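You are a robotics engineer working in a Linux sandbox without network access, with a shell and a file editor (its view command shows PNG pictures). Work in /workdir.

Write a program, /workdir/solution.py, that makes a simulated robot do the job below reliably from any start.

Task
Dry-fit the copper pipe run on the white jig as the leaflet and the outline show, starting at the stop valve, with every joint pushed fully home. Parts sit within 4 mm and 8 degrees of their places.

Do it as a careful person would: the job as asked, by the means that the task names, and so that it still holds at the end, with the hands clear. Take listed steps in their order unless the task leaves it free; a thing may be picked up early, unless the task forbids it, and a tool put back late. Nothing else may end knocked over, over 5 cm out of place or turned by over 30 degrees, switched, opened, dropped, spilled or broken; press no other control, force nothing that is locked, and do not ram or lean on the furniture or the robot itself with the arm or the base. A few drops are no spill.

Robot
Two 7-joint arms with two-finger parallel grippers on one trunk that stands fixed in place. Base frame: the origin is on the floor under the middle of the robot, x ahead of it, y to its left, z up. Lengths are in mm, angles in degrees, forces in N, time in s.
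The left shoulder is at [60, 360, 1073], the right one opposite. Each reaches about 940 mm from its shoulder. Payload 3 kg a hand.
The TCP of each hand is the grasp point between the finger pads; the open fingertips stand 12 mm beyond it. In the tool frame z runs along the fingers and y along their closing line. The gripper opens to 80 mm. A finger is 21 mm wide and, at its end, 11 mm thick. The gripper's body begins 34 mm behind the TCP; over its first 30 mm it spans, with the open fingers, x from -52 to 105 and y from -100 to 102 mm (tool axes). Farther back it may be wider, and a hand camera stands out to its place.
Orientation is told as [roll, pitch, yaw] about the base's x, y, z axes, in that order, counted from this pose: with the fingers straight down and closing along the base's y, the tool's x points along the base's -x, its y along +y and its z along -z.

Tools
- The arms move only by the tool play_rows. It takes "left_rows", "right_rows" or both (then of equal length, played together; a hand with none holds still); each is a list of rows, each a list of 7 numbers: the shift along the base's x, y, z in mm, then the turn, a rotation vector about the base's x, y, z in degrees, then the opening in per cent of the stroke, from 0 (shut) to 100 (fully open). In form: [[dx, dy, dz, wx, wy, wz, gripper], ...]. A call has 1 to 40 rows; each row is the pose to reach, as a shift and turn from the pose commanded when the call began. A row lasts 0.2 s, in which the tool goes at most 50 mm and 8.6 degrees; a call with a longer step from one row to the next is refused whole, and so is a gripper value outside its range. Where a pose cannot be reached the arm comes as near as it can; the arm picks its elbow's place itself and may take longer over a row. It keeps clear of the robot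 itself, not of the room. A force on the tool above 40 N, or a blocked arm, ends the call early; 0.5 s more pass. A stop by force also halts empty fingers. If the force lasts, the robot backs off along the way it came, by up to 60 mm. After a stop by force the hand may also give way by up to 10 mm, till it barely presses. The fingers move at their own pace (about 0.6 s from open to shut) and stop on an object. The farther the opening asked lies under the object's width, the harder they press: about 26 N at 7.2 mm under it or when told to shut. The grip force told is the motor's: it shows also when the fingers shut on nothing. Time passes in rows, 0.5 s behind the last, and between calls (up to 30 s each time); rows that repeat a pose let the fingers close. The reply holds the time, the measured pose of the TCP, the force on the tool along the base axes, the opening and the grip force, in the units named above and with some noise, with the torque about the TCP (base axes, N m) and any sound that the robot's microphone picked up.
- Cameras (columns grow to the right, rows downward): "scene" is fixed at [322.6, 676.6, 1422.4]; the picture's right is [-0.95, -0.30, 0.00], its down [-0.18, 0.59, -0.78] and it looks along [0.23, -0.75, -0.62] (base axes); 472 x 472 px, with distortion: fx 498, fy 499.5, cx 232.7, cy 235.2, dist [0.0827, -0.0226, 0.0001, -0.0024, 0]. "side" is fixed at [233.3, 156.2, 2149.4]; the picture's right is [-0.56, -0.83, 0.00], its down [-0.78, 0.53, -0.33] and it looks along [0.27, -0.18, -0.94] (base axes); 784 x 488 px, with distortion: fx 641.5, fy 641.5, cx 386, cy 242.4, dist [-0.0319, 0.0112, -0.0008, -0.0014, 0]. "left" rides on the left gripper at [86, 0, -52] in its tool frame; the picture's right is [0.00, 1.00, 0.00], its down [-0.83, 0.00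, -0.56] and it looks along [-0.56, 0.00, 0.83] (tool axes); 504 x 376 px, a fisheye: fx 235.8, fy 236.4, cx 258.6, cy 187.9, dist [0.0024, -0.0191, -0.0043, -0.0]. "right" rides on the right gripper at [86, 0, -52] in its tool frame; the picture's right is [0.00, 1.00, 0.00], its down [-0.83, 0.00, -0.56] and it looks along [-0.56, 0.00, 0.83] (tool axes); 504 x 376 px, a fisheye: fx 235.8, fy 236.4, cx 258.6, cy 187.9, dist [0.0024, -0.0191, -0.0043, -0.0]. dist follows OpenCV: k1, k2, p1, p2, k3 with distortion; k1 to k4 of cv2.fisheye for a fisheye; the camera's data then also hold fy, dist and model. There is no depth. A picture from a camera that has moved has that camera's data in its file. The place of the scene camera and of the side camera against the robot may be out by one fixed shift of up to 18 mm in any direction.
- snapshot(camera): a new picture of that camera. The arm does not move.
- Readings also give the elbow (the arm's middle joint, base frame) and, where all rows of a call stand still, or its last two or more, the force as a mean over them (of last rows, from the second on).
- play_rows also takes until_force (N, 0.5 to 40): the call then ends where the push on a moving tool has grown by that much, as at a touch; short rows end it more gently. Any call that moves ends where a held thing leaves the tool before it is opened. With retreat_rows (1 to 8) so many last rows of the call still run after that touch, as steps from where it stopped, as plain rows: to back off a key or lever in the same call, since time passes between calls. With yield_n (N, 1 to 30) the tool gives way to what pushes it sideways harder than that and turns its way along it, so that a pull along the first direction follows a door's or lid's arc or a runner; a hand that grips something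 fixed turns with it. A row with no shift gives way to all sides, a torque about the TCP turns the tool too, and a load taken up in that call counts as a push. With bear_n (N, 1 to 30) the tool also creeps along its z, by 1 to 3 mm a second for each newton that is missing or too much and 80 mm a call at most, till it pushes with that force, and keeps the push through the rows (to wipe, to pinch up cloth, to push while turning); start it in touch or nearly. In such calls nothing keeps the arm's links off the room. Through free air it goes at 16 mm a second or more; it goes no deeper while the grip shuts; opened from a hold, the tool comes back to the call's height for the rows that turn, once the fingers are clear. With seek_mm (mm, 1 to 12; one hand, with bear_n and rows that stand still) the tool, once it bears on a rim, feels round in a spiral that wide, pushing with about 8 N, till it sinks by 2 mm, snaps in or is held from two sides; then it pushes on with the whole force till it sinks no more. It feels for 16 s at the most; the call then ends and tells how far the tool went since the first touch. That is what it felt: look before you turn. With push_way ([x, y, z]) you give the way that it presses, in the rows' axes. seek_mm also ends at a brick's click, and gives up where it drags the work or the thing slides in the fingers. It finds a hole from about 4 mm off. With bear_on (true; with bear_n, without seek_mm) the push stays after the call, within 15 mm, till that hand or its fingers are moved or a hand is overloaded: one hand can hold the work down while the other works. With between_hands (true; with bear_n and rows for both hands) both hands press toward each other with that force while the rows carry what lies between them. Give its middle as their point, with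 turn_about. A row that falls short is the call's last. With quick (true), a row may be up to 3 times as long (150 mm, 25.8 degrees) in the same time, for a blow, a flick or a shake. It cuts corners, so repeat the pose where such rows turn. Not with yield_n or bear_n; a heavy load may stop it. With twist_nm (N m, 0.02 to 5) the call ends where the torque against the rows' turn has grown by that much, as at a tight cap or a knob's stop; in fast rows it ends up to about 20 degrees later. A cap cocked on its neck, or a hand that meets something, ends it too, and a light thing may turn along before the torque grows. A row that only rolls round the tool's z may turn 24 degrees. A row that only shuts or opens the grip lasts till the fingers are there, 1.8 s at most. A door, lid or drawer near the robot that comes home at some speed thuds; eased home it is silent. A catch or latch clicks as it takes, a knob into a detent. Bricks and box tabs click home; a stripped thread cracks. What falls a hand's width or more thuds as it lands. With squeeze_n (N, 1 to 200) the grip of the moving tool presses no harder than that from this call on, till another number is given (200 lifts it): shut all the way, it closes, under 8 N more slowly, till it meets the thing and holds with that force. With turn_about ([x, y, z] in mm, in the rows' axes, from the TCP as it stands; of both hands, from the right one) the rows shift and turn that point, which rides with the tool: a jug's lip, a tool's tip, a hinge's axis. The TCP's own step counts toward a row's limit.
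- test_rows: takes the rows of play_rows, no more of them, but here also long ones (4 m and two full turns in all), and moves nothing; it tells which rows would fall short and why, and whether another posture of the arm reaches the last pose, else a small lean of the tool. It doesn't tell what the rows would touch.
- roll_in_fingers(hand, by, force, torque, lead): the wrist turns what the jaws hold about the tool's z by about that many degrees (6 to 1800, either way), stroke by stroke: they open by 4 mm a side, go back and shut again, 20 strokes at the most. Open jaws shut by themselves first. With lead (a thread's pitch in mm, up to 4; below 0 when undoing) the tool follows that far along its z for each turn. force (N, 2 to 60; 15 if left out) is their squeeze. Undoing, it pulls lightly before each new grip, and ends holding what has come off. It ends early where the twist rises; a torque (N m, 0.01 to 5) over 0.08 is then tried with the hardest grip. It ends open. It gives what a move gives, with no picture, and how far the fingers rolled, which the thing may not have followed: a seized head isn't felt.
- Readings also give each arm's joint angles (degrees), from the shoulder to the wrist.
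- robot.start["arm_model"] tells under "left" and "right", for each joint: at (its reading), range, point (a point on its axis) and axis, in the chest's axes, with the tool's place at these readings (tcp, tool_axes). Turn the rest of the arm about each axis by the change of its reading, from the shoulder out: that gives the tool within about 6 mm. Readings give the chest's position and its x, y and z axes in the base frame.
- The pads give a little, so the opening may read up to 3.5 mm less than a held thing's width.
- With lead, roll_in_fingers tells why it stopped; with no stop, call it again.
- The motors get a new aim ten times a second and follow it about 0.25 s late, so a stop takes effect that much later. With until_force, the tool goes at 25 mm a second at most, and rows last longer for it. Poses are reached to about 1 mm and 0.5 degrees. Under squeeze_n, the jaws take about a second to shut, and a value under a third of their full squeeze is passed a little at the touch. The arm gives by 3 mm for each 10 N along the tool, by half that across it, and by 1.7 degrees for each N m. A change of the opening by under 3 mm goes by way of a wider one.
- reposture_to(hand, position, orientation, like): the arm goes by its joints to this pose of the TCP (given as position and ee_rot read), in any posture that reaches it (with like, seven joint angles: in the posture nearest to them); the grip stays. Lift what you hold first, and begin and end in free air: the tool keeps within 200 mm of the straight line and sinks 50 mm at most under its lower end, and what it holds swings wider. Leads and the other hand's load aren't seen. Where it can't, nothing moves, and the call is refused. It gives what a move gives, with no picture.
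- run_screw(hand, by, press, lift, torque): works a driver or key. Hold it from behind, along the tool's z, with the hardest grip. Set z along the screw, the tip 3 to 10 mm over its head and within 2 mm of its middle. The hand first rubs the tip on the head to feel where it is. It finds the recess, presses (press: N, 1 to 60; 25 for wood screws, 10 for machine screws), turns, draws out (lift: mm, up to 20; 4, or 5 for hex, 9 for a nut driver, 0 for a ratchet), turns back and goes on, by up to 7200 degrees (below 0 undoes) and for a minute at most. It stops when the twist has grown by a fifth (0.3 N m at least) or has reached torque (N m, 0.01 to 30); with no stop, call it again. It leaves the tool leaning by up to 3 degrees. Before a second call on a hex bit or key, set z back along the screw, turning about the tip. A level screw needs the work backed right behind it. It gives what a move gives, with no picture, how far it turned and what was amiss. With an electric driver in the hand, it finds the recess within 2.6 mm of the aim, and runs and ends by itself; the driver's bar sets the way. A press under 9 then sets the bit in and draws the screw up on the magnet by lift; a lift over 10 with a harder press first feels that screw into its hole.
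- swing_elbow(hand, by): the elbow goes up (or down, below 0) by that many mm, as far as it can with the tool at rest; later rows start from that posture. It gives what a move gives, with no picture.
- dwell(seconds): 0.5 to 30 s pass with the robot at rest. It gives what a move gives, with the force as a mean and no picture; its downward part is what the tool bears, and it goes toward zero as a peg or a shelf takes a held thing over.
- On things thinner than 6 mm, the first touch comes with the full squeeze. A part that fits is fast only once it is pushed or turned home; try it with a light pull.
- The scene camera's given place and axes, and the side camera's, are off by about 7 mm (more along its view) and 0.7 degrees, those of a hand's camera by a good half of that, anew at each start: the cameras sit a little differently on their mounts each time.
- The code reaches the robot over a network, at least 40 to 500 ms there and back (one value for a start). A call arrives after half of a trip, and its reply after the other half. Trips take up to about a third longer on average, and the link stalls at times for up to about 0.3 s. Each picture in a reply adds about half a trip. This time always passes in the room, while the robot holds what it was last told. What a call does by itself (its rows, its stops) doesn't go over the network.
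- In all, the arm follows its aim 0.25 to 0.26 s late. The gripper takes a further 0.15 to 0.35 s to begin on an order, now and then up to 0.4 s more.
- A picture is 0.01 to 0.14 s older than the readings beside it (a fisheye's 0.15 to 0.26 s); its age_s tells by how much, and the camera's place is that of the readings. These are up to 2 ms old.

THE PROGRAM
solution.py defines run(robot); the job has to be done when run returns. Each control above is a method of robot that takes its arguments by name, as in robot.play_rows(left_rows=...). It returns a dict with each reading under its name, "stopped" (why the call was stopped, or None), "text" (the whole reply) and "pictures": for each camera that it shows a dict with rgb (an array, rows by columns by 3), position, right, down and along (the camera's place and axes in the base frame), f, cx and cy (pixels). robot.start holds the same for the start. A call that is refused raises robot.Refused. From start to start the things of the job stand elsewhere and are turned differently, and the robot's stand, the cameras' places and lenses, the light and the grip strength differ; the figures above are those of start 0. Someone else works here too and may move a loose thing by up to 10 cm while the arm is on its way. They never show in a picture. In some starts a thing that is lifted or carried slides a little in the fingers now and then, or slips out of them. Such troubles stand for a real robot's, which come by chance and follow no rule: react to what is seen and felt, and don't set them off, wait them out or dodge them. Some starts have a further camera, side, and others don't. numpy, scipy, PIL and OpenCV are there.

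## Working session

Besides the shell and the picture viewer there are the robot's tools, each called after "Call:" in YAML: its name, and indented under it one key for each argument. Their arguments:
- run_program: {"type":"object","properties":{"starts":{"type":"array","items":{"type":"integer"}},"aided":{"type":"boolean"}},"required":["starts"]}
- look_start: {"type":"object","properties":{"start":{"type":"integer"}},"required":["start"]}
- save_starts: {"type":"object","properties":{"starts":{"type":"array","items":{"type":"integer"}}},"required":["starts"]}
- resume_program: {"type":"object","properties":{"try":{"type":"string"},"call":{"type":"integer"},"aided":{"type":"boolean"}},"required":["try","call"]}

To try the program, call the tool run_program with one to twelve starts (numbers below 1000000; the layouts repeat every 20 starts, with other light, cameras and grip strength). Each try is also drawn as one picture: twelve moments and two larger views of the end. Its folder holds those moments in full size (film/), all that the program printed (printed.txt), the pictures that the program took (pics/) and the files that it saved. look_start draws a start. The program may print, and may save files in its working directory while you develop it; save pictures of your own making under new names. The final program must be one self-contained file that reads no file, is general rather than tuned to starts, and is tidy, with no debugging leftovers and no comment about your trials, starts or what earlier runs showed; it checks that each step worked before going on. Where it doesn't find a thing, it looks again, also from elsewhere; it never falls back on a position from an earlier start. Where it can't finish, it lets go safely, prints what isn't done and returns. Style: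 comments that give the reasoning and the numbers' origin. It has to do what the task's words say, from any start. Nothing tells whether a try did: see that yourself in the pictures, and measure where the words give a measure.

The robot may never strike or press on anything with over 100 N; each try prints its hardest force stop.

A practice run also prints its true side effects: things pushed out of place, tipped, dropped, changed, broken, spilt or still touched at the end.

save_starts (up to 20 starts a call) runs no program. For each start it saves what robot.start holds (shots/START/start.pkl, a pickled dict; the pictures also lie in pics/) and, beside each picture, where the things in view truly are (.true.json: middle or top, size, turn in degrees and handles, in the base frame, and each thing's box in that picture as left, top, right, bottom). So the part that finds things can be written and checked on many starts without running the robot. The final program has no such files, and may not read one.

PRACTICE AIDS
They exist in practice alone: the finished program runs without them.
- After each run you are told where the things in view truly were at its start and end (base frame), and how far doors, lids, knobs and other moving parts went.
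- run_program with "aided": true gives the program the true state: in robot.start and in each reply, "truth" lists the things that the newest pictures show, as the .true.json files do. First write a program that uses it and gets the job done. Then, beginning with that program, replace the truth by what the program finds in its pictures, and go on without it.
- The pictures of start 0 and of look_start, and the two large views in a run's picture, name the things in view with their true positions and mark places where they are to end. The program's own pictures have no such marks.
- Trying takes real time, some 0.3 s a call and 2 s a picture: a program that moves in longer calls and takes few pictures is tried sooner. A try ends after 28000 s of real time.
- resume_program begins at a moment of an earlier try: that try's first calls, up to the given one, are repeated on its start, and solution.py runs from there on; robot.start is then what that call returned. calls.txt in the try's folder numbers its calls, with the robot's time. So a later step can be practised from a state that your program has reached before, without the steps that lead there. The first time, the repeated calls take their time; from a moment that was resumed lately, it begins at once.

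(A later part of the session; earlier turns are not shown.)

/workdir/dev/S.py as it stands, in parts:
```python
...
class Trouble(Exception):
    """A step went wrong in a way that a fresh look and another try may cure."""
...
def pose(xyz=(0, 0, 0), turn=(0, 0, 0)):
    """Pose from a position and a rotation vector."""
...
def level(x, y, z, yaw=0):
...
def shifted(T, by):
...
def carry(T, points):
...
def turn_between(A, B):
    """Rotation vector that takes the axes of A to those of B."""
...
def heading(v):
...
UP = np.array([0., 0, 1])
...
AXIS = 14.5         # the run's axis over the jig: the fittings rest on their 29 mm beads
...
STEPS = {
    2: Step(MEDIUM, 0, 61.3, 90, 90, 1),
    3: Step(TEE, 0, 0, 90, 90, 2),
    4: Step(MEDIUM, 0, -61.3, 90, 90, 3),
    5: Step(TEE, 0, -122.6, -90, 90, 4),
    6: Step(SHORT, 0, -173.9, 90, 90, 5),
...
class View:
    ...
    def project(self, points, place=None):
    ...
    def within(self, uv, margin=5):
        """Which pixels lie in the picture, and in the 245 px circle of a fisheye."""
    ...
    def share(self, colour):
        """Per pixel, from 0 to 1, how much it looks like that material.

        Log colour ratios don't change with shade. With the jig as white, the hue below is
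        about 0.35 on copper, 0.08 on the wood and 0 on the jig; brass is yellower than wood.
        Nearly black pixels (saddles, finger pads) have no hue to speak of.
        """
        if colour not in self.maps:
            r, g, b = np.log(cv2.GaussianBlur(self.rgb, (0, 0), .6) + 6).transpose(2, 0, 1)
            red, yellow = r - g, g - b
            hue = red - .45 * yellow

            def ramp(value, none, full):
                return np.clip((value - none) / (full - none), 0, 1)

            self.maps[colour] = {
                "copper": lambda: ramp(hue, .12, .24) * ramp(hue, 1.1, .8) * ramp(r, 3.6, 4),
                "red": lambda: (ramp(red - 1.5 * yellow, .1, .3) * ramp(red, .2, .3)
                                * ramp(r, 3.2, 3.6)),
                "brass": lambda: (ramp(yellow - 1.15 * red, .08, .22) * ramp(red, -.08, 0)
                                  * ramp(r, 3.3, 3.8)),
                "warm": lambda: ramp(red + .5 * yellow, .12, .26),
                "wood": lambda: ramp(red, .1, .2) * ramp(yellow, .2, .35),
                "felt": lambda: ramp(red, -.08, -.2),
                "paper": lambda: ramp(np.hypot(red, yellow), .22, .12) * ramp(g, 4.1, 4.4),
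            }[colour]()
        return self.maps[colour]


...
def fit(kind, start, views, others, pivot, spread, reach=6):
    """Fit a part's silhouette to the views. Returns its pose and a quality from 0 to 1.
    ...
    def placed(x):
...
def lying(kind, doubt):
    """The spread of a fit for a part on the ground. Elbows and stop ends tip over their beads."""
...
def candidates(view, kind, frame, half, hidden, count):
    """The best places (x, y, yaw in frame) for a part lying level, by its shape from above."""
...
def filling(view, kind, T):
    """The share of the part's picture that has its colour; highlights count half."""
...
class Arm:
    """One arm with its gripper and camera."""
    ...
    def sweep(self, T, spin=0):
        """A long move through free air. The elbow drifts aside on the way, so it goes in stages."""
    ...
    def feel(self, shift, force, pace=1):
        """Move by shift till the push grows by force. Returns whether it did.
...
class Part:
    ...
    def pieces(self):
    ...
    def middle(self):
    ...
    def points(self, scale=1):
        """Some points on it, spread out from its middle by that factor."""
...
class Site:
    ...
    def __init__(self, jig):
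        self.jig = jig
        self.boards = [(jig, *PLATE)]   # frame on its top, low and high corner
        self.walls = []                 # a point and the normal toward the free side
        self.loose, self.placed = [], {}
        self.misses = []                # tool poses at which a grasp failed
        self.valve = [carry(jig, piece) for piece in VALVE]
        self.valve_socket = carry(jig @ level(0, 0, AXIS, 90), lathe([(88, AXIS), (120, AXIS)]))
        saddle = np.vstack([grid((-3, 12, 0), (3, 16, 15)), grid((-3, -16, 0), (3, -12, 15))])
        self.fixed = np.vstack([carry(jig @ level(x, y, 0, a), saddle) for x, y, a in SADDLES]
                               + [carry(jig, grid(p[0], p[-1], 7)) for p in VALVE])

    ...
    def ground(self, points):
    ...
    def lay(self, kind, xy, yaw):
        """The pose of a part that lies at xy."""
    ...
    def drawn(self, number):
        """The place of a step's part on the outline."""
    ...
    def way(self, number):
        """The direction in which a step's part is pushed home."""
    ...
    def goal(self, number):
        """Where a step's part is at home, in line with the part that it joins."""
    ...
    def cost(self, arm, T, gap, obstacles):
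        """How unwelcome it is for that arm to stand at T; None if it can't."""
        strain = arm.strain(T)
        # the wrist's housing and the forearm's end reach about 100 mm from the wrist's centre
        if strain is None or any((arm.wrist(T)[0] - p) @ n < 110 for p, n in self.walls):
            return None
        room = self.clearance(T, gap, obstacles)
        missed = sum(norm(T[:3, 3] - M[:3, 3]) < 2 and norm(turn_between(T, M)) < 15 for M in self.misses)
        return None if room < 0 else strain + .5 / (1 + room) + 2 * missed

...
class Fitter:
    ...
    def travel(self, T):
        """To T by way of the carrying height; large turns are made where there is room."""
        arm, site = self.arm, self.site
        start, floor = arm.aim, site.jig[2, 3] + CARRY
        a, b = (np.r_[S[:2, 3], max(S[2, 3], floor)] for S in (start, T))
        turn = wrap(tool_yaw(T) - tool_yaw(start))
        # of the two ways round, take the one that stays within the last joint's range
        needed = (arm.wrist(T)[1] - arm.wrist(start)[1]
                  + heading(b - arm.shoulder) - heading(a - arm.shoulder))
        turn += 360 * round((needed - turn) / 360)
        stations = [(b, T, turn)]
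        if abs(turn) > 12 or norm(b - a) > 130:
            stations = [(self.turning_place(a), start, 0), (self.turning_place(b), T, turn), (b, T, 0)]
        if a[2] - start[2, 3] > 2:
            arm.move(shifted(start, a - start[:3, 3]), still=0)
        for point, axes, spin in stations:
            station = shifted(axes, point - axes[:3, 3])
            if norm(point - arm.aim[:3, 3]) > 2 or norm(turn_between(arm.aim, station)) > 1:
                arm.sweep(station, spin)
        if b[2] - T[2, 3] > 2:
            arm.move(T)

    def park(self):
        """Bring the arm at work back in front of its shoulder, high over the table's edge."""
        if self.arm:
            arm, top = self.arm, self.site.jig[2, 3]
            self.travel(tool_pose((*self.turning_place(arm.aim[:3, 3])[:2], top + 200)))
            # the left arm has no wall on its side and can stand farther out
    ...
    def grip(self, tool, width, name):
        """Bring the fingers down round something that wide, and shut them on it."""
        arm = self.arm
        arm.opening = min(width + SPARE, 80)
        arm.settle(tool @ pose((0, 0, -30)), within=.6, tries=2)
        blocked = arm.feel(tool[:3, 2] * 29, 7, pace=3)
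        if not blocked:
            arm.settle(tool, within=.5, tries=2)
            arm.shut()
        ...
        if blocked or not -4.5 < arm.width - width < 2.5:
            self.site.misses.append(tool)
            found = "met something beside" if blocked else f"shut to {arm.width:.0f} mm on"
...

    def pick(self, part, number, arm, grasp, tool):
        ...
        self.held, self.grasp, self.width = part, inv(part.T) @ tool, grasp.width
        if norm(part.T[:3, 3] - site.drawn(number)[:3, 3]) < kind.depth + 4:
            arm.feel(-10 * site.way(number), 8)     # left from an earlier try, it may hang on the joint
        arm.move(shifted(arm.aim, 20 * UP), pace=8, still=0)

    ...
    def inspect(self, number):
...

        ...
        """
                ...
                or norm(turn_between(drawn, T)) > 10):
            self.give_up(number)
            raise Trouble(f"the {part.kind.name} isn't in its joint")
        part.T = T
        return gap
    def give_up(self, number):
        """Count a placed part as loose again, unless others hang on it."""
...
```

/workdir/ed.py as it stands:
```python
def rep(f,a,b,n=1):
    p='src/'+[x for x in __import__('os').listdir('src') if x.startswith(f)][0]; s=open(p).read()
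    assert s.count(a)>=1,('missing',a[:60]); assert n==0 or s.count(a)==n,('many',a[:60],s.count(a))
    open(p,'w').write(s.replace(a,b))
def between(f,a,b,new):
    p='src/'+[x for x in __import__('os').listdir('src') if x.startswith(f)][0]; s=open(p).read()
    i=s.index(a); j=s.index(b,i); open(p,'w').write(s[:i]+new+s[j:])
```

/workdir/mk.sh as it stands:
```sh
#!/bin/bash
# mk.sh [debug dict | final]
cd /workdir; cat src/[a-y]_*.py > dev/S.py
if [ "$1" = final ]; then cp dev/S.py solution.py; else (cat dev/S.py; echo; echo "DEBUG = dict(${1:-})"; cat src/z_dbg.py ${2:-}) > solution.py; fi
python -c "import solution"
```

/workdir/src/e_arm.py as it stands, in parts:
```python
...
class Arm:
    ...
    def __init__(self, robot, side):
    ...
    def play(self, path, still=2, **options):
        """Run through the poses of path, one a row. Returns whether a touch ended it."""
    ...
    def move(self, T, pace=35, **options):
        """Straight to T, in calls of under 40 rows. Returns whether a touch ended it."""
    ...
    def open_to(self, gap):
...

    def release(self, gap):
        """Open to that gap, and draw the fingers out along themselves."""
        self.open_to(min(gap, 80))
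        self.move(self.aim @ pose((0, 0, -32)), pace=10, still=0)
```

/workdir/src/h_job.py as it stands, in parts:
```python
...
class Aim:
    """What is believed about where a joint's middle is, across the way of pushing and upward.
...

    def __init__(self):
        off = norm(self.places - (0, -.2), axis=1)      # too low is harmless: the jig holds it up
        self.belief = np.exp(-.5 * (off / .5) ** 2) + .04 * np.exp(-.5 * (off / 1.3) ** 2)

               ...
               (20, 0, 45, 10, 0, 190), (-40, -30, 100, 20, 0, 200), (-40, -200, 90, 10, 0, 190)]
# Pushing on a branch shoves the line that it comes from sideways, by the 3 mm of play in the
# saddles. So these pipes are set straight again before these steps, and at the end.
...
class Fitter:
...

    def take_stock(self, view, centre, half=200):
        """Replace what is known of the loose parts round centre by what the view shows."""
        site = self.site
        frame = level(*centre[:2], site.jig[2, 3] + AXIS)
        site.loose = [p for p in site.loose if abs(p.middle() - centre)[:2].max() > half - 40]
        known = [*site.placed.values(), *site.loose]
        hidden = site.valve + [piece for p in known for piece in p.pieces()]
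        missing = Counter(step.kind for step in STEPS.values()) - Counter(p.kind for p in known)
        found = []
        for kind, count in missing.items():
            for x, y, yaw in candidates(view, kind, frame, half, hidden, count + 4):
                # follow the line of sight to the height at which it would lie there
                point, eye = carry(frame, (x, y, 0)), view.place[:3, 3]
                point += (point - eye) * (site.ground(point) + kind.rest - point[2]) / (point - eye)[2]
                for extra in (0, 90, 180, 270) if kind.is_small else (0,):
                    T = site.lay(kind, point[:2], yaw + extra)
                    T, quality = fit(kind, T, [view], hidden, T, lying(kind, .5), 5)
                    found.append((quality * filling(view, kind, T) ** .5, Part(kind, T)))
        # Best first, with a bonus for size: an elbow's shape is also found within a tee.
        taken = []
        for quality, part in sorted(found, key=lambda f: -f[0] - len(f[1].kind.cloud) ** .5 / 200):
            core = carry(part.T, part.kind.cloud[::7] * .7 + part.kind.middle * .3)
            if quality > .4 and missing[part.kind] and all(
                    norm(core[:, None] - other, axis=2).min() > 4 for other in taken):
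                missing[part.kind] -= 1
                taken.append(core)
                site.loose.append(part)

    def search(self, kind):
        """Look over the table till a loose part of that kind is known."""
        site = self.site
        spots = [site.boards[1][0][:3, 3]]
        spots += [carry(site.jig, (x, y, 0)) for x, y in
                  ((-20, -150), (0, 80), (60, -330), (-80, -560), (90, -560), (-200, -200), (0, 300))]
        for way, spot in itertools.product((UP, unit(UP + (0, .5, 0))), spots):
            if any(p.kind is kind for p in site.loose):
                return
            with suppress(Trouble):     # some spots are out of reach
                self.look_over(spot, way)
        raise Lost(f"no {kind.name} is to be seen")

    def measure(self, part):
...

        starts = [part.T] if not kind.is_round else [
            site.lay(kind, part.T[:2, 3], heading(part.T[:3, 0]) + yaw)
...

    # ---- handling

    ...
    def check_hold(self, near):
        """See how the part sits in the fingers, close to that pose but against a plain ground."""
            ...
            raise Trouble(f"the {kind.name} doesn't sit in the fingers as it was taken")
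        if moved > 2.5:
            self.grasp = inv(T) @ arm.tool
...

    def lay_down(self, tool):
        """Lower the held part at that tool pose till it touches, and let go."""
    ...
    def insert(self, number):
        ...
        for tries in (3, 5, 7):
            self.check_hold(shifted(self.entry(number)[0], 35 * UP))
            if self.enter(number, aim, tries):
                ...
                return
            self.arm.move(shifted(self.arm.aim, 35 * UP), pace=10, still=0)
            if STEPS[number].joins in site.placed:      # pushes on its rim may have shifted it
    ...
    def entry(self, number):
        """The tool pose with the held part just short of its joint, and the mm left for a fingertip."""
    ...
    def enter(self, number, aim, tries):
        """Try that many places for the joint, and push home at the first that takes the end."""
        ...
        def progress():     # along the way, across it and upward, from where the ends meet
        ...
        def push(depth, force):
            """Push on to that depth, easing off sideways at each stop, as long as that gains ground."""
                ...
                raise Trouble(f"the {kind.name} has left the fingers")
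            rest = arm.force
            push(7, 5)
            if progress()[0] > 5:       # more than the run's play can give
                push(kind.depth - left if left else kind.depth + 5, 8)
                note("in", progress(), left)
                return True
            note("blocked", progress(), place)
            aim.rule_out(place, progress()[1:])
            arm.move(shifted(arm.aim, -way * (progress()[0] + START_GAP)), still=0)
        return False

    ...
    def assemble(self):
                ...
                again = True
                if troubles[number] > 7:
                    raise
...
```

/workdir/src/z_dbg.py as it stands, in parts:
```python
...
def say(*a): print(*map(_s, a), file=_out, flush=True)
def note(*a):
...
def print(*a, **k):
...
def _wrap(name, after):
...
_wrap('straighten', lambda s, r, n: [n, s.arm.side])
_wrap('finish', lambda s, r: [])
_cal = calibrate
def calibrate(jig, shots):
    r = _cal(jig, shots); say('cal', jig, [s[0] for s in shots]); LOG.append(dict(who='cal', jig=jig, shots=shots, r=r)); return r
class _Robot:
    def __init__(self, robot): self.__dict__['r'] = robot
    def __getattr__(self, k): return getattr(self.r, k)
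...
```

View /workdir/v/a.png

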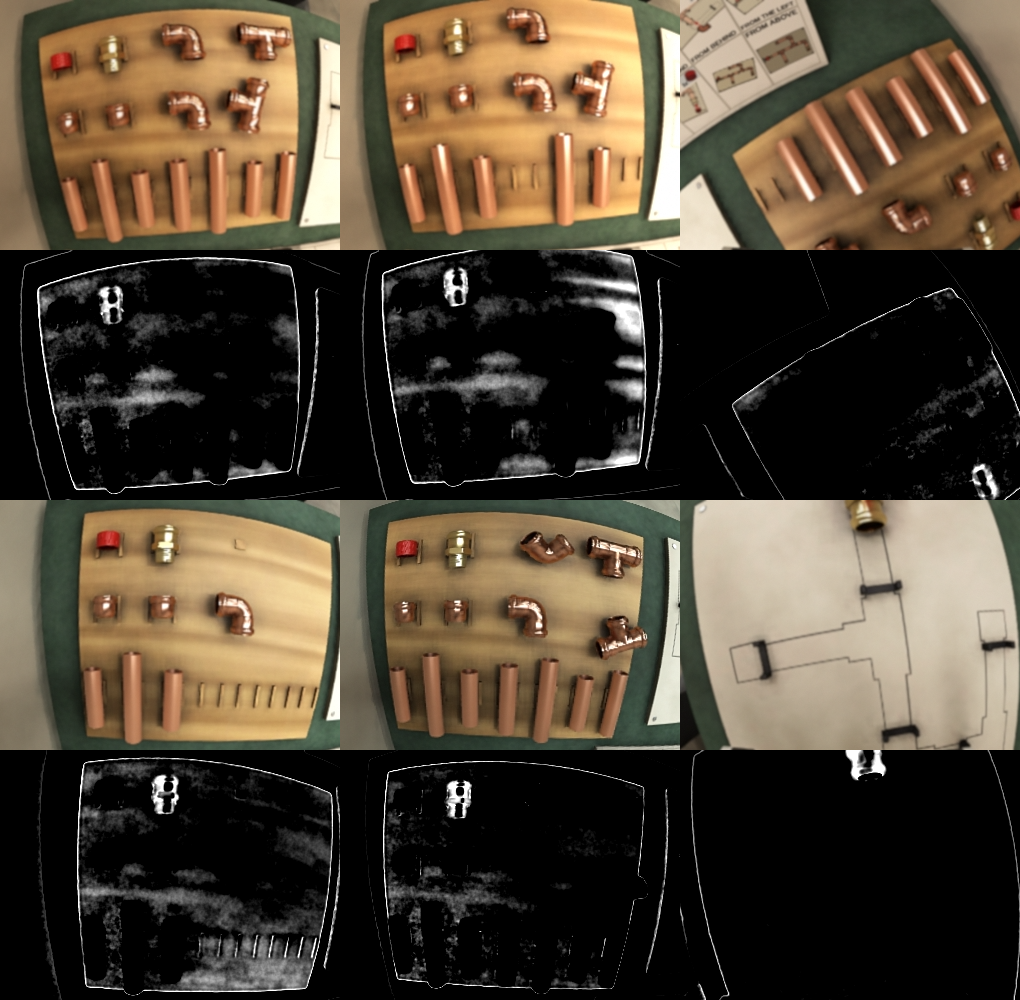

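```bash
cd /workdir; python - <<'E'
from ed import *
rep('c_see','''        Nearly black pixels (saddles, finger pads) have no hue to speak of.
''','''        Nearly black pixels (saddles, finger pads) have no hue to speak of, and wood looks
        yellow where its red is clipped.
''')
rep('c_see','''                                  * ramp(r, 3.3, 3.8)),''','''                                  * ramp(r, 3.3, 3.8) * ramp(self.data["rgb"][..., 0] * 1., 252, 244)),''')
rep('f_site','''        self.misses = []                # tool poses at which a grasp failed
''','''        self.misses = []                # tool poses at which a grasp or a move failed
        self.ghosts = []                # parts that a closer look didn't bear out
''')
between('h_job','    def take_stock(','    def search(','''    def take_stock(self, view, centre, half=200):
        """Replace what is known of the loose parts round centre by what the view shows."""
        site = self.site
        frame = level(*centre[:2], site.jig[2, 3] + AXIS)
        shown = [p for p in site.loose if abs(p.middle() - centre)[:2].max() < half - 40
                 and view.within(view.project(p.points())).all()]
        site.loose = [p for p in site.loose if p not in shown]
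        known = [*site.placed.values(), *site.loose]
        hidden = site.valve + [piece for p in known for piece in p.pieces()]
        missing = Counter(step.kind for step in STEPS.values()) - Counter(p.kind for p in known)

        def rate(part):
            for _ in range(2):
                part.T, quality = fit(part.kind, part.T, [view], hidden, part.T, lying(part.kind, .5), 5)
            doubts = sum(g.kind is part.kind and norm(g.middle() - part.middle()) < 20 for g in site.ghosts)
            return quality * filling(view, part.kind, part.T) ** .5 - .08 * doubts

        # Most parts lie where they were, and an earlier close look is better than this one.
        found = []
        for part in shown:
            again = Part(part.kind, part.T)
            quality = rate(again)
            if abs(again.points() - part.points()).max() < 4:
                found.append((quality + .12, part))
        for kind, count in missing.items():
            for x, y, yaw in candidates(view, kind, frame, half, hidden, count + 4):
                # follow the line of sight to the height at which it would lie there
                point, eye = carry(frame, (x, y, 0)), view.place[:3, 3]
                point += (point - eye) * (site.ground(point) + kind.rest - point[2]) / (point - eye)[2]
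                for extra in (0, 90, 180, 270) if kind.is_small else (0,):
                    part = Part(kind, site.lay(kind, point[:2], yaw + extra))
                    found.append((rate(part), part))
        # Best first, with a bonus for size: an elbow's shape is also found within a tee.
        taken = []
        for quality, part in sorted(found, key=lambda f: -f[0] - len(f[1].kind.cloud) ** .5 / 200):
            core = carry(part.T, part.kind.cloud[::7] * .7 + part.kind.middle * .3)
            if quality > .4 and missing[part.kind] and all(
                    norm(core[:, None] - other, axis=2).min() > 4 for other in taken):
                missing[part.kind] -= 1
                taken.append(core)
                site.loose.append(part)

''')
between('h_job','        starts = [part.T] if not kind.is_round else [','    # ---- handling','''        def flat(T, yaw=0):
            return site.lay(kind, T[:2, 3], heading(T[:3, 0]) + yaw)

        starts = [flat(part.T, yaw) for yaw in (range(0, 360, 45) if kind.is_small else (0, -7, 7))]
        T, quality = max((fit(kind, S, views, others, S, (10, 10, 2, .1, .1, 20), 7) for S in starts),
                         key=merit)
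        # A part counts as tipped, or as lying on something, only if that fits clearly better.
        starts = [T] + [shifted(T, rise * UP) @ pose(turn=(roll, pitch, 0))
                        for rise, roll, pitch in TIPPED if quality < .65 and not (roll and kind.is_round)]
        tipped, better = max((fit(kind, S, views, others, S, lying(kind, 3), 5) for S in starts),
                             key=lambda found: found[1])
        if better > quality + .08 or abs(flat(T)[2, 3] - T[2, 3]) > 3:
            T, quality = tipped, better
        else:
            T, _ = fit(kind, flat(T), views, others, flat(T), (3, 3, .1, .1, .1, 5), 2)
        note("measured", quality, better)
        if quality < .5:
            site.ghosts.append(Part(kind, part.T))
            raise Trouble(f"the {kind.name} isn't where it was")
        part.T = T

''')
rep('h_job','''# Pushing on a branch shoves''','''# Rise, roll and pitch of a part that has come to lie on a rail, a saddle or another part.
TIPPED = [(5, 0, 0), (14, 0, 0), *((rise, *turn) for rise, a in ((4, 10), (10, 22))
                                   for turn in ((a, 0), (-a, 0), (0, a), (0, -a)))]
# Pushing on a branch shoves''')
between('h_job','        if moved > 2.5:','    def lay_down(','''        slid = moved > 2.5
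        if slid:
            print(f"The {kind.name} has slid by {moved:.0f} mm in the fingers.")
            T, _ = fit(kind, T, [view], others, arm.tool, spread, 2)
        else:
            T, _ = fit(kind, part.T, [view], others, arm.tool, (.7, .4, .4, .5 * rolls, .5, .5), 2)
        note("tight", inv(arm.tool) @ T @ self.grasp)
        self.grasp = inv(T) @ arm.tool
        return slid

    def let_go(self, number=None):
        """Open the hand; number is the step whose joint the part is in."""
        part, self.held, arm = self.held, None, self.arm
        part.T = arm.tool @ inv(self.grasp)
        self.focus = part.middle()
        if number:
            self.site.placed[number] = part
            arm.open_to(self.width + 7)
            arm.move(shifted(arm.aim, -1.5 * self.site.way(number)), still=0)   # off the saddle
        else:
            self.site.loose.append(part)
        arm.release(self.width + 7)

''')
between('h_job','            self.check_hold(shifted(self.entry','            self.arm.move(shifted(self.arm.aim, 35 * UP), pace=10','''            if self.check_hold(shifted(self.entry(number)[0], 35 * UP)):
                aim = Aim(doubt=.9)
            if self.enter(number, aim, tries):
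                return self.let_go(number)
''')
rep('h_job','''    def __init__(self):
        off = norm(self.places - (0, -.2), axis=1)      # too low is harmless: the jig holds it up
        self.belief = np.exp(-.5 * (off / .5) ** 2) + .04 * np.exp(-.5 * (off / 1.3) ** 2)''','''    def __init__(self, doubt=.5):
        off = norm(self.places - (0, -.2), axis=1) / doubt  # too low is harmless: the jig holds it up
        self.belief = np.exp(-.5 * off ** 2) + .04 * np.exp(-.5 * (off / 2.6) ** 2)''')
between('h_job','            rest = arm.force\n','            note("blocked"','''            rest = arm.force
            with suppress(Trouble):     # however a push ends, what counts is how far it got
                push(7, 5)
                if progress()[0] > 5:   # more than the run's play can give
                    push(kind.depth - left if left else kind.depth + 4, 8)
            if progress()[0] > 5:
                note("in", progress(), left)
                arm.play([shifted(arm.aim, way * ((arm.tool - arm.aim)[:3, 3] @ way))])  # stop pushing
                return True
''')
between('e_arm','    def release(self, gap):','\n\n\n','''    def release(self, gap):
        """Open to that gap, and draw the fingers out along themselves; wider if they catch."""
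        out = self.aim @ pose((0, 0, -32))
        for extra in (0, 4, 8):
            self.open_to(min(gap + extra, 80))
            if not self.move(out, 3, still=0, until_force=10):
                return
            self.move(self.aim @ pose((0, 0, 2)), still=0)
        raise Trouble("the fingers are caught")''')
rep('h_job','''                    troubles[number] > 7''','',0) if False else None
rep('h_job','troubles[number] > 7','troubles[number] > 9')
E
grep -n "def travel" -A26 src/h_job.py | tail -10; tail -c 600 src/e_arm.py
```

```text
82-            if norm(point - arm.aim[:3, 3]) > 2 or norm(turn_between(arm.aim, station)) > 1:
83-                arm.sweep(station, spin)
84-        if b[2] - T[2, 3] > 2:
85-            arm.move(T)
86-
87-    def park(self):
88-        """Bring the arm at work back in front of its shoulder, high over the table's edge."""
89-        if self.arm:
90-            arm, top = self.arm, self.site.jig[2, 3]
91-            self.travel(tool_pose((*self.turning_place(arm.aim[:3, 3])[:2], top + 200)))
elf.side]
        return View(data, self.mount, self.white, self.hand())

    def shut(self):
        self.opening = 0
        self.play([self.aim], still=5)

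    def release(self, gap):
        """Open to that gap, and draw the fingers out along themselves; wider if they catch."""
        out = self.aim @ pose((0, 0, -32))
        for extra in (0, 4, 8):
            self.open_to(min(gap + extra, 80))
            if not self.move(out, 3, still=0, until_force=10):
                return
            self.move(self.aim @ pose((0, 0, 2)), still=0)
        raise Trouble("the fingers are caught")
```

```bash
cd /workdir; python - <<'E'
from ed import *
between('h_job','        if norm(part.T[:3, 3] - site.drawn(number)[:3, 3]) < kind.depth + 4:','        arm.move(shifted(arm.aim, 20 * UP), pace=8','''        off, way = part.T[:3, 3] - site.goal(number)[:3, 3], site.way(number)
        if norm(off) < kind.depth + 4:      # left from an earlier try, it may be in the joint
            arm.feel(-way * (kind.depth + 5 + off @ way), 12)
''')
between('h_job','''        if a[2] - start[2, 3] > 2:''','    def park(','''        try:
            if a[2] - start[2, 3] > 2:
                arm.move(shifted(start, a - start[:3, 3]), still=0)
            for point, axes, spin in stations:
                station = shifted(axes, point - axes[:3, 3])
                if norm(point - arm.aim[:3, 3]) > 2 or norm(turn_between(arm.aim, station)) > 1:
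                    arm.sweep(station, spin)
            if b[2] - T[2, 3] > 2:
                arm.move(T)
        except Trouble:
            site.misses.append((T, 70))
            raise

''')
rep('h_job','self.site.misses.append(tool)','self.site.misses.append((tool, 2))')
rep('f_site','''        missed = sum(norm(T[:3, 3] - M[:3, 3]) < 2 and norm(turn_between(T, M)) < 15 for M in self.misses)
''','''        missed = sum(norm(T[:3, 3] - M[:3, 3]) < near and norm(turn_between(T, M)) < 15
                     for M, near in self.misses)
''')
rep('f_site','# tool poses at which a grasp or a move failed','# tool poses where a grasp or a move failed, each with a radius')
rep('h_job','''                return
        self.give_up(number)
        raise Trouble(f"the {STEPS[number].kind.name} won't go home")''','''                return
        if gap > 4:     # a smaller gap is left to the pushes of later steps and the last check
            self.give_up(number)
            raise Trouble(f"the {STEPS[number].kind.name} won't go home")''')
rep('z_dbg',"_wrap('finish', lambda s, r: [])","""_wrap('finish', lambda s, r: [])
_re = Arm.right_elbow
def _re2(self):
    j = self.joints; _re(self)
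    if self.joints is not j: say('   elbow', self.side[0], j.round().astype(int), self.joints.round().astype(int))
Arm.right_elbow = _re2""")
E
./mk.sh; nproc
```

```text
2
```

Call:
run_program:
  starts: [4,0,3,19,18,8]
  aided: true

```text
start 4: the program ran to its end; ended at 2044 s after 1275 calls; force stops 0; side effects: none; picture: runs/021_start4/film.png
truly, at the start (base frame, mm): medium copper pipe middle [602.0, -353.0, 765.0], turned -93.0 degrees; beaded copper tee middle [497.0, -231.0, 769.0], turned -93.0 degrees; medium copper pipe middle [609.0, -203.0, 765.0], turned -93.0 degrees; beaded copper tee middle [414.0, -227.0, 769.0], turned -93.0 degrees; short copper pipe middle [596.0, -503.0, 765.0], turned -93.0 degrees; beaded copper elbow middle [492.0, -330.0, 769.0], turned -93.0 degrees; long copper pipe middle [598.0, -453.0, 765.0], turned -93.0 degrees; copper stop end middle [487.0, -414.0, 769.0], turned -93.0 degrees; short copper pipe middle [607.0, -253.0, 765.0], turned -93.0 degrees; beaded copper elbow middle [409.0, -326.0, 769.0], turned -93.0 degrees; long copper pipe middle [604.0, -303.0, 765.0], turned -93.0 degrees; copper stop end middle [484.0, -480.0, 769.0], turned -93.0 degrees; short copper pipe middle [600.0, -403.0, 765.0], turned -93.0 degrees; brass tap adaptor middle [413.0, -411.0, 768.0], turned -93.0 degrees; thread cap middle [404.0, -477.0, 767.0], turned -93.0 degrees; copper kit board middle [514.0, -349.0, 750.0], turned -93.0 degrees
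truly, at the end (base frame, mm): medium copper pipe middle [512.0, 50.0, 766.0], turned 0.0 degrees; beaded copper tee middle [521.0, -11.0, 767.0], turned -90.0 degrees; medium copper pipe middle [512.0, 172.0, 766.0], turned 0.0 degrees; beaded copper tee middle [503.0, 111.0, 767.0], turned 90.0 degrees; short copper pipe middle [462.0, -114.0, 767.0], turned -90.0 degrees; beaded copper elbow middle [605.0, -5.0, 767.0], turned 88.0 degrees; long copper pipe middle [615.0, 57.0, 766.0], turned 0.0 degrees; copper stop end middle [390.0, 111.0, 766.0], turned 90.0 degrees; short copper pipe middle [512.0, -62.0, 766.0], turned 1.0 degrees; beaded copper elbow middle [504.0, -105.0, 766.0], turned 90.0 degrees; long copper pipe middle [441.0, 111.0, 766.0], turned -90.0 degrees; copper stop end middle [615.0, 108.0, 766.0], turned -2.0 degrees; short copper pipe middle [563.0, -12.0, 766.0], turned -92.0 degrees; brass tap adaptor middle [422.0, -115.0, 766.0], turned 91.0 degrees; thread cap middle [405.0, -115.0, 765.0], turned -89.0 degrees; copper kit board middle [514.0, -349.0, 750.0], turned -93.0 degrees
The tee has slid by 5 mm in the fingers.
The run is fitted and checked.

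start 0: the program ran to its end; ended at 95 s after 57 calls; force stops 0; side effects: none; picture: runs/021_start0/film.png
truly, at the start (base frame, mm): medium copper pipe middle [726.0, -328.0, 765.0], turned -90.0 degrees; beaded copper tee middle [615.0, -210.0, 769.0], turned -90.0 degrees; medium copper pipe middle [726.0, -178.0, 765.0], turned -90.0 degrees; beaded copper tee middle [510.0, -200.0, 769.0], turned -90.0 degrees; short copper pipe middle [726.0, -478.0, 765.0], turned -90.0 degrees; beaded copper elbow middle [615.0, -309.0, 769.0], turned -90.0 degrees; long copper pipe middle [726.0, -428.0, 765.0], turned -90.0 degrees; copper stop end middle [614.0, -394.0, 769.0], turned -90.0 degrees; short copper pipe middle [726.0, -228.0, 765.0], turned -90.0 degrees; beaded copper elbow middle [532.0, -309.0, 769.0], turned -90.0 degrees; long copper pipe middle [726.0, -278.0, 765.0], turned -90.0 degrees; copper stop end middle [613.0, -460.0, 769.0], turned -90.0 degrees; short copper pipe middle [726.0, -378.0, 765.0], turned -90.0 degrees; brass tap adaptor middle [539.0, -394.0, 768.0], turned -90.0 degrees; thread cap middle [533.0, -460.0, 767.0], turned -90.0 degrees; copper kit board middle [638.0, -328.0, 750.0], turned -90.0 degrees
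truly, at the end (base frame, mm): medium copper pipe middle [726.0, -328.0, 765.0], turned -90.0 degrees; beaded copper tee middle [615.0, -210.0, 769.0], turned -90.0 degrees; medium copper pipe middle [726.0, -178.0, 765.0], turned -90.0 degrees; beaded copper tee middle [510.0, -200.0, 769.0], turned -90.0 degrees; short copper pipe middle [726.0, -478.0, 765.0], turned -90.0 degrees; beaded copper elbow middle [615.0, -309.0, 769.0], turned -90.0 degrees; long copper pipe middle [726.0, -428.0, 765.0], turned -90.0 degrees; copper stop end middle [614.0, -394.0, 769.0], turned -90.0 degrees; short copper pipe middle [726.0, -228.0, 765.0], turned -90.0 degrees; beaded copper elbow middle [532.0, -309.0, 769.0], turned -90.0 degrees; long copper pipe middle [726.0, -278.0, 765.0], turned -90.0 degrees; copper stop end middle [613.0, -460.0, 769.0], turned -90.0 degrees; short copper pipe middle [726.0, -378.0, 765.0], turned -90.0 degrees; brass tap adaptor middle [539.0, -394.0, 768.0], turned -90.0 degrees; thread cap middle [533.0, -460.0, 767.0], turned -90.0 degrees; copper kit board middle [638.0, -328.0, 750.0], turned -90.0 degrees
Stopped: the right arm didn't get there: stopped in row 7 (right hand): the arm was blocked; the commanded pose is now the measured one.
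Not done: step 2 (medium pipe), 3 (tee), 4 (medium pipe), 5 (tee), 6 (short pipe), 7 (elbow), 8 (long pipe), 9 (stop end), 10 (short pipe), 11 (elbow), 12 (long pipe), 13 (stop end), 14 (short pipe), 15 (adaptor), 16 (thread cap)

start 3: the program ran to its end; ended at 763 s after 427 calls; force stops 0; side effects: none; picture: runs/021_start3/film.png
truly, at the start (base frame, mm): medium copper pipe middle [632.0, -449.0, 765.0], turned -85.0 degrees; beaded copper tee middle [511.0, -371.0, 769.0], turned 170.0 degrees; medium copper pipe middle [619.0, -300.0, 765.0], turned -85.0 degrees; beaded copper tee middle [429.0, -348.0, 769.0], turned -85.0 degrees; short copper pipe middle [645.0, -599.0, 765.0], turned -85.0 degrees; beaded copper elbow middle [520.0, -440.0, 769.0], turned -85.0 degrees; long copper pipe middle [641.0, -549.0, 765.0], turned -85.0 degrees; copper stop end middle [526.0, -525.0, 769.0], turned -85.0 degrees; short copper pipe middle [624.0, -350.0, 765.0], turned -85.0 degrees; beaded copper elbow middle [438.0, -447.0, 769.0], turned -85.0 degrees; long copper pipe middle [628.0, -399.0, 765.0], turned -85.0 degrees; copper stop end middle [532.0, -590.0, 769.0], turned -85.0 degrees; short copper pipe middle [637.0, -499.0, 765.0], turned -85.0 degrees; brass tap adaptor middle [453.0, -531.0, 768.0], turned -85.0 degrees; thread cap middle [452.0, -597.0, 767.0], turned -85.0 degrees; copper kit board middle [545.0, -457.0, 750.0], turned -85.0 degrees
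truly, at the end (base frame, mm): medium copper pipe middle [562.0, 72.0, 766.0], turned 0.0 degrees; beaded copper tee middle [573.0, -114.0, 768.0], turned -86.0 degrees; medium copper pipe middle [620.0, -301.0, 765.0], turned -85.0 degrees; beaded copper tee middle [552.0, 11.0, 767.0], turned 89.0 degrees; short copper pipe middle [645.0, -599.0, 765.0], turned -85.0 degrees; beaded copper elbow middle [521.0, -441.0, 769.0], turned -85.0 degrees; long copper pipe middle [641.0, -550.0, 765.0], turned -85.0 degrees; copper stop end middle [526.0, -525.0, 769.0], turned -85.0 degrees; short copper pipe middle [624.0, -351.0, 765.0], turned -86.0 degrees; beaded copper elbow middle [438.0, -448.0, 769.0], turned -85.0 degrees; long copper pipe middle [560.0, -32.0, 788.0], turned 8.0 degrees; copper stop end middle [532.0, -591.0, 769.0], turned -85.0 degrees; short copper pipe middle [637.0, -500.0, 765.0], turned -85.0 degrees; brass tap adaptor middle [453.0, -532.0, 768.0], turned -85.0 degrees; thread cap middle [451.0, -599.0, 767.0], turned -85.0 degrees; copper kit board middle [545.0, -457.0, 750.0], turned -85.0 degrees
Step 4: the fingers met something beside the medium pipe.
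The medium pipe has slid by 3 mm in the fingers.
Step 4: the fingers met something behind the medium pipe.
Step 5: no fingertip gets behind the tee.
Step 5: no fingertip gets behind the tee.
Step 5: no fingertip gets behind the tee.
Step 5: no fingertip gets behind the tee.
Step 5: no fingertip gets behind the tee.
Step 5: no fingertip gets behind the tee.
Step 5: no fingertip gets behind the tee.
Step 5: no fingertip gets behind the tee.
Step 5: no fingertip gets behind the tee.
Step 5: no fingertip gets behind the tee.
Stopped: no fingertip gets behind the tee.
Not done: step 5 (tee), 6 (short pipe), 7 (elbow), 8 (long pipe), 9 (stop end), 10 (short pipe), 11 (elbow), 12 (long pipe), 13 (stop end), 14 (short pipe), 15 (adaptor), 16 (thread cap)

start 19: the program ran to its end; ended at 2736 s after 1456 calls; force stops 0; side effects: none; picture: runs/021_start19/film.png
truly, at the start (base frame, mm): medium copper pipe middle [791.0, -330.0, 765.0], turned -93.0 degrees; beaded copper tee middle [702.0, -187.0, 769.0], turned 109.0 degrees; medium copper pipe middle [800.0, -180.0, 765.0], turned -93.0 degrees; beaded copper tee middle [605.0, -201.0, 769.0], turned -93.0 degrees; short copper pipe middle [783.0, -479.0, 765.0], turned -93.0 degrees; beaded copper elbow middle [682.0, -305.0, 769.0], turned -93.0 degrees; long copper pipe middle [786.0, -430.0, 765.0], turned -93.0 degrees; copper stop end middle [676.0, -389.0, 769.0], turned -93.0 degrees; short copper pipe middle [797.0, -230.0, 765.0], turned -93.0 degrees; beaded copper elbow middle [601.0, -284.0, 770.0], turned 129.0 degrees; long copper pipe middle [794.0, -280.0, 765.0], turned -93.0 degrees; copper stop end middle [672.0, -455.0, 769.0], turned -93.0 degrees; short copper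 pipe middle [789.0, -380.0, 765.0], turned -93.0 degrees; brass tap adaptor middle [602.0, -385.0, 768.0], turned -93.0 degrees; thread cap middle [591.0, -450.0, 767.0], turned -93.0 degrees; copper kit board middle [704.0, -325.0, 750.0], turned -93.0 degrees
truly, at the end (base frame, mm): medium copper pipe middle [713.0, 99.0, 766.0], turned 0.0 degrees; beaded copper tee middle [704.0, 161.0, 767.0], turned 91.0 degrees; medium copper pipe middle [712.0, 222.0, 766.0], turned -179.0 degrees; beaded copper tee middle [721.0, 38.0, 767.0], turned -91.0 degrees; short copper pipe middle [783.0, -479.0, 765.0], turned -94.0 degrees; beaded copper elbow middle [805.0, 47.0, 766.0], turned 91.0 degrees; long copper pipe middle [786.0, -429.0, 765.0], turned -94.0 degrees; copper stop end middle [589.0, 160.0, 766.0], turned 90.0 degrees; short copper pipe middle [712.0, -14.0, 766.0], turned 0.0 degrees; beaded copper elbow middle [703.0, -56.0, 766.0], turned 91.0 degrees; long copper pipe middle [641.0, 160.0, 766.0], turned -90.0 degrees; copper stop end middle [671.0, -454.0, 769.0], turned -93.0 degrees; short copper pipe middle [763.0, 38.0, 767.0], turned 90.0 degrees; brass tap adaptor middle [602.0, -384.0, 768.0], turned -93.0 degrees; thread cap middle [592.0, -449.0, 767.0], turned -94.0 degrees; copper kit board middle [704.0, -324.0, 750.0], turned -93.0 degrees
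Step 9: the right arm didn't get there: stopped in row 7 (right hand): the arm was blocked; the commanded pose is now the measured one.
Step 9: the fingers shut to 34 mm on the stop end.
Step 9: the right arm didn't get there: stopped in row 8 (right hand): the arm was blocked (forearm on something outside); the commanded pose is now the measured one.
The stop end has slid by 8 mm in the fingers.
Step 10: the right arm didn't get there: stopped in row 6 (right hand): the arm was blocked; the commanded pose is now the measured one.
The elbow has slid by 3 mm in the fingers.
Step 11: as it sits in the fingers, the elbow can't be brought home.
Step 12: no grip takes the long pipe to its place.
Step 12: no grip takes the long pipe to its place.
Step 12: no grip takes the long pipe to its place.
Step 12: no grip takes the long pipe to its place.
Step 12: no grip takes the long pipe to its place.
Step 12: no grip takes the long pipe to its place.
Step 12: no grip takes the long pipe to its place.
Step 12: no grip takes the long pipe to its place.
Step 12: no grip takes the long pipe to its place.
Step 12: no grip takes the long pipe to its place.
Stopped: no grip takes the long pipe to its place.
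Not done: step 12 (long pipe), 13 (stop end), 14 (short pipe), 15 (adaptor), 16 (thread cap)

start 18: the program ran to its end; ended at 670 s after 395 calls; force stops 0; side effects: none; picture: runs/021_start18/film.png
truly, at the start (base frame, mm): medium copper pipe middle [588.0, -321.0, 765.0], turned -88.0 degrees; beaded copper tee middle [462.0, -196.0, 769.0], turned -89.0 degrees; medium copper pipe middle [583.0, -171.0, 765.0], turned -88.0 degrees; beaded copper tee middle [390.0, -209.0, 769.0], turned -88.0 degrees; short copper pipe middle [592.0, -471.0, 765.0], turned -88.0 degrees; beaded copper elbow middle [476.0, -305.0, 769.0], turned -88.0 degrees; long copper pipe middle [591.0, -421.0, 765.0], turned -88.0 degrees; copper stop end middle [477.0, -390.0, 769.0], turned -88.0 degrees; short copper pipe middle [585.0, -221.0, 765.0], turned -88.0 degrees; beaded copper elbow middle [393.0, -308.0, 769.0], turned -88.0 degrees; long copper pipe middle [586.0, -271.0, 765.0], turned -88.0 degrees; copper stop end middle [479.0, -456.0, 769.0], turned -88.0 degrees; short copper pipe middle [589.0, -371.0, 765.0], turned -88.0 degrees; brass tap adaptor middle [403.0, -393.0, 768.0], turned -88.0 degrees; thread cap middle [399.0, -459.0, 767.0], turned -88.0 degrees; pipe run leaflet middle [793.0, -11.0, 873.0], turned -91.0 degrees
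truly, at the end (base frame, mm): medium copper pipe middle [511.0, 100.0, 766.0], turned 0.0 degrees; beaded copper tee middle [502.0, 161.0, 767.0], turned 90.0 degrees; medium copper pipe middle [512.0, 222.0, 766.0], turned 0.0 degrees; beaded copper tee middle [520.0, 39.0, 767.0], turned -90.0 degrees; short copper pipe middle [592.0, -471.0, 765.0], turned -88.0 degrees; beaded copper elbow middle [529.0, -346.0, 768.0], turned -90.0 degrees; long copper pipe middle [591.0, -421.0, 765.0], turned -88.0 degrees; copper stop end middle [477.0, -390.0, 769.0], turned -88.0 degrees; short copper pipe middle [511.0, -12.0, 766.0], turned 0.0 degrees; beaded copper elbow middle [393.0, -308.0, 769.0], turned -88.0 degrees; long copper pipe middle [586.0, -271.0, 765.0], turned -88.0 degrees; copper stop end middle [479.0, -456.0, 769.0], turned -88.0 degrees; short copper pipe middle [589.0, -371.0, 765.0], turned -88.0 degrees; brass tap adaptor middle [403.0, -393.0, 768.0], turned -88.0 degrees; thread cap middle [399.0, -459.0, 767.0], turned -88.0 degrees; copper kit board middle [500.0, -324.0, 750.0], turned -88.0 degrees
Step 7: the left arm didn't get there: out of reach.
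Step 7: the left arm didn't get there: out of reach.
Step 7: the left arm didn't get there: out of reach.
Step 7: the left arm didn't get there: out of reach.
Step 7: the left arm didn't get there: out of reach.
Step 7: the left arm didn't get there: out of reach.
Step 7: the left arm didn't get there: out of reach.
Step 7: the left arm didn't get there: out of reach.
Step 7: the left arm didn't get there: out of reach.
Step 7: the left arm didn't get there: out of reach.
Stopped: the left arm didn't get there: out of reach.
Not done: step 7 (elbow), 8 (long pipe), 9 (stop end), 10 (short pipe), 11 (elbow), 12 (long pipe), 13 (stop end), 14 (short pipe), 15 (adaptor), 16 (thread cap)

start 8: the program ran to its end; ended at 1211 s after 776 calls; force stops 0; side effects: none; picture: runs/021_start8/film.png
truly, at the start (base frame, mm): medium copper pipe middle [769.0, -391.0, 765.0], turned -89.0 degrees; beaded copper tee middle [655.0, -275.0, 769.0], turned -89.0 degrees; medium copper pipe middle [765.0, -241.0, 765.0], turned -89.0 degrees; beaded copper tee middle [571.0, -253.0, 769.0], turned 95.0 degrees; short copper pipe middle [773.0, -541.0, 765.0], turned -89.0 degrees; beaded copper elbow middle [652.0, -360.0, 769.0], turned -145.0 degrees; long copper pipe middle [771.0, -491.0, 765.0], turned -89.0 degrees; copper stop end middle [658.0, -459.0, 769.0], turned -89.0 degrees; short copper pipe middle [767.0, -291.0, 765.0], turned -89.0 degrees; beaded copper elbow middle [575.0, -376.0, 769.0], turned -89.0 degrees; long copper pipe middle [768.0, -341.0, 765.0], turned -89.0 degrees; copper stop end middle [660.0, -525.0, 769.0], turned -89.0 degrees; short copper pipe middle [770.0, -441.0, 765.0], turned -89.0 degrees; brass tap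 adaptor middle [584.0, -461.0, 768.0], turned -89.0 degrees; thread cap middle [579.0, -527.0, 767.0], turned -89.0 degrees; copper kit board middle [681.0, -393.0, 750.0], turned -89.0 degrees
truly, at the end (base frame, mm): medium copper pipe middle [712.0, 0.0, 766.0], turned -1.0 degrees; beaded copper tee middle [704.0, 61.0, 767.0], turned 89.0 degrees; medium copper pipe middle [713.0, 122.0, 766.0], turned 1.0 degrees; beaded copper tee middle [720.0, -62.0, 767.0], turned -91.0 degrees; short copper pipe middle [773.0, -541.0, 765.0], turned -89.0 degrees; beaded copper elbow middle [703.0, -156.0, 766.0], turned 92.0 degrees; long copper pipe middle [771.0, -491.0, 765.0], turned -89.0 degrees; copper stop end middle [590.0, 61.0, 766.0], turned 90.0 degrees; short copper pipe middle [711.0, -113.0, 767.0], turned 2.0 degrees; beaded copper elbow middle [810.0, -53.0, 766.0], turned 90.0 degrees; long copper pipe middle [641.0, 61.0, 766.0], turned -90.0 degrees; copper stop end middle [660.0, -525.0, 769.0], turned -89.0 degrees; short copper pipe middle [762.0, -62.0, 766.0], turned -90.0 degrees; brass tap adaptor middle [584.0, -461.0, 768.0], turned -89.0 degrees; thread cap middle [579.0, -527.0, 767.0], turned -89.0 degrees; copper kit board middle [681.0, -393.0, 750.0], turned -89.0 degrees
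Step 3: the tee isn't where it was.
The stop end has slid by 3 mm in the fingers.
Step 11: no fingertip gets behind the elbow.
Step 11: no fingertip gets behind the elbow.
Step 11: no fingertip gets behind the elbow.
Step 11: no fingertip gets behind the elbow.
Step 11: no fingertip gets behind the elbow.
Step 11: no fingertip gets behind the elbow.
Step 11: no fingertip gets behind the elbow.
Step 11: no fingertip gets behind the elbow.
Step 11: no fingertip gets behind the elbow.
Step 11: no fingertip gets behind the elbow.
Stopped: no fingertip gets behind the elbow.
Not done: step 11 (elbow), 12 (long pipe), 13 (stop end), 14 (short pipe), 15 (adaptor), 16 (thread cap)
```

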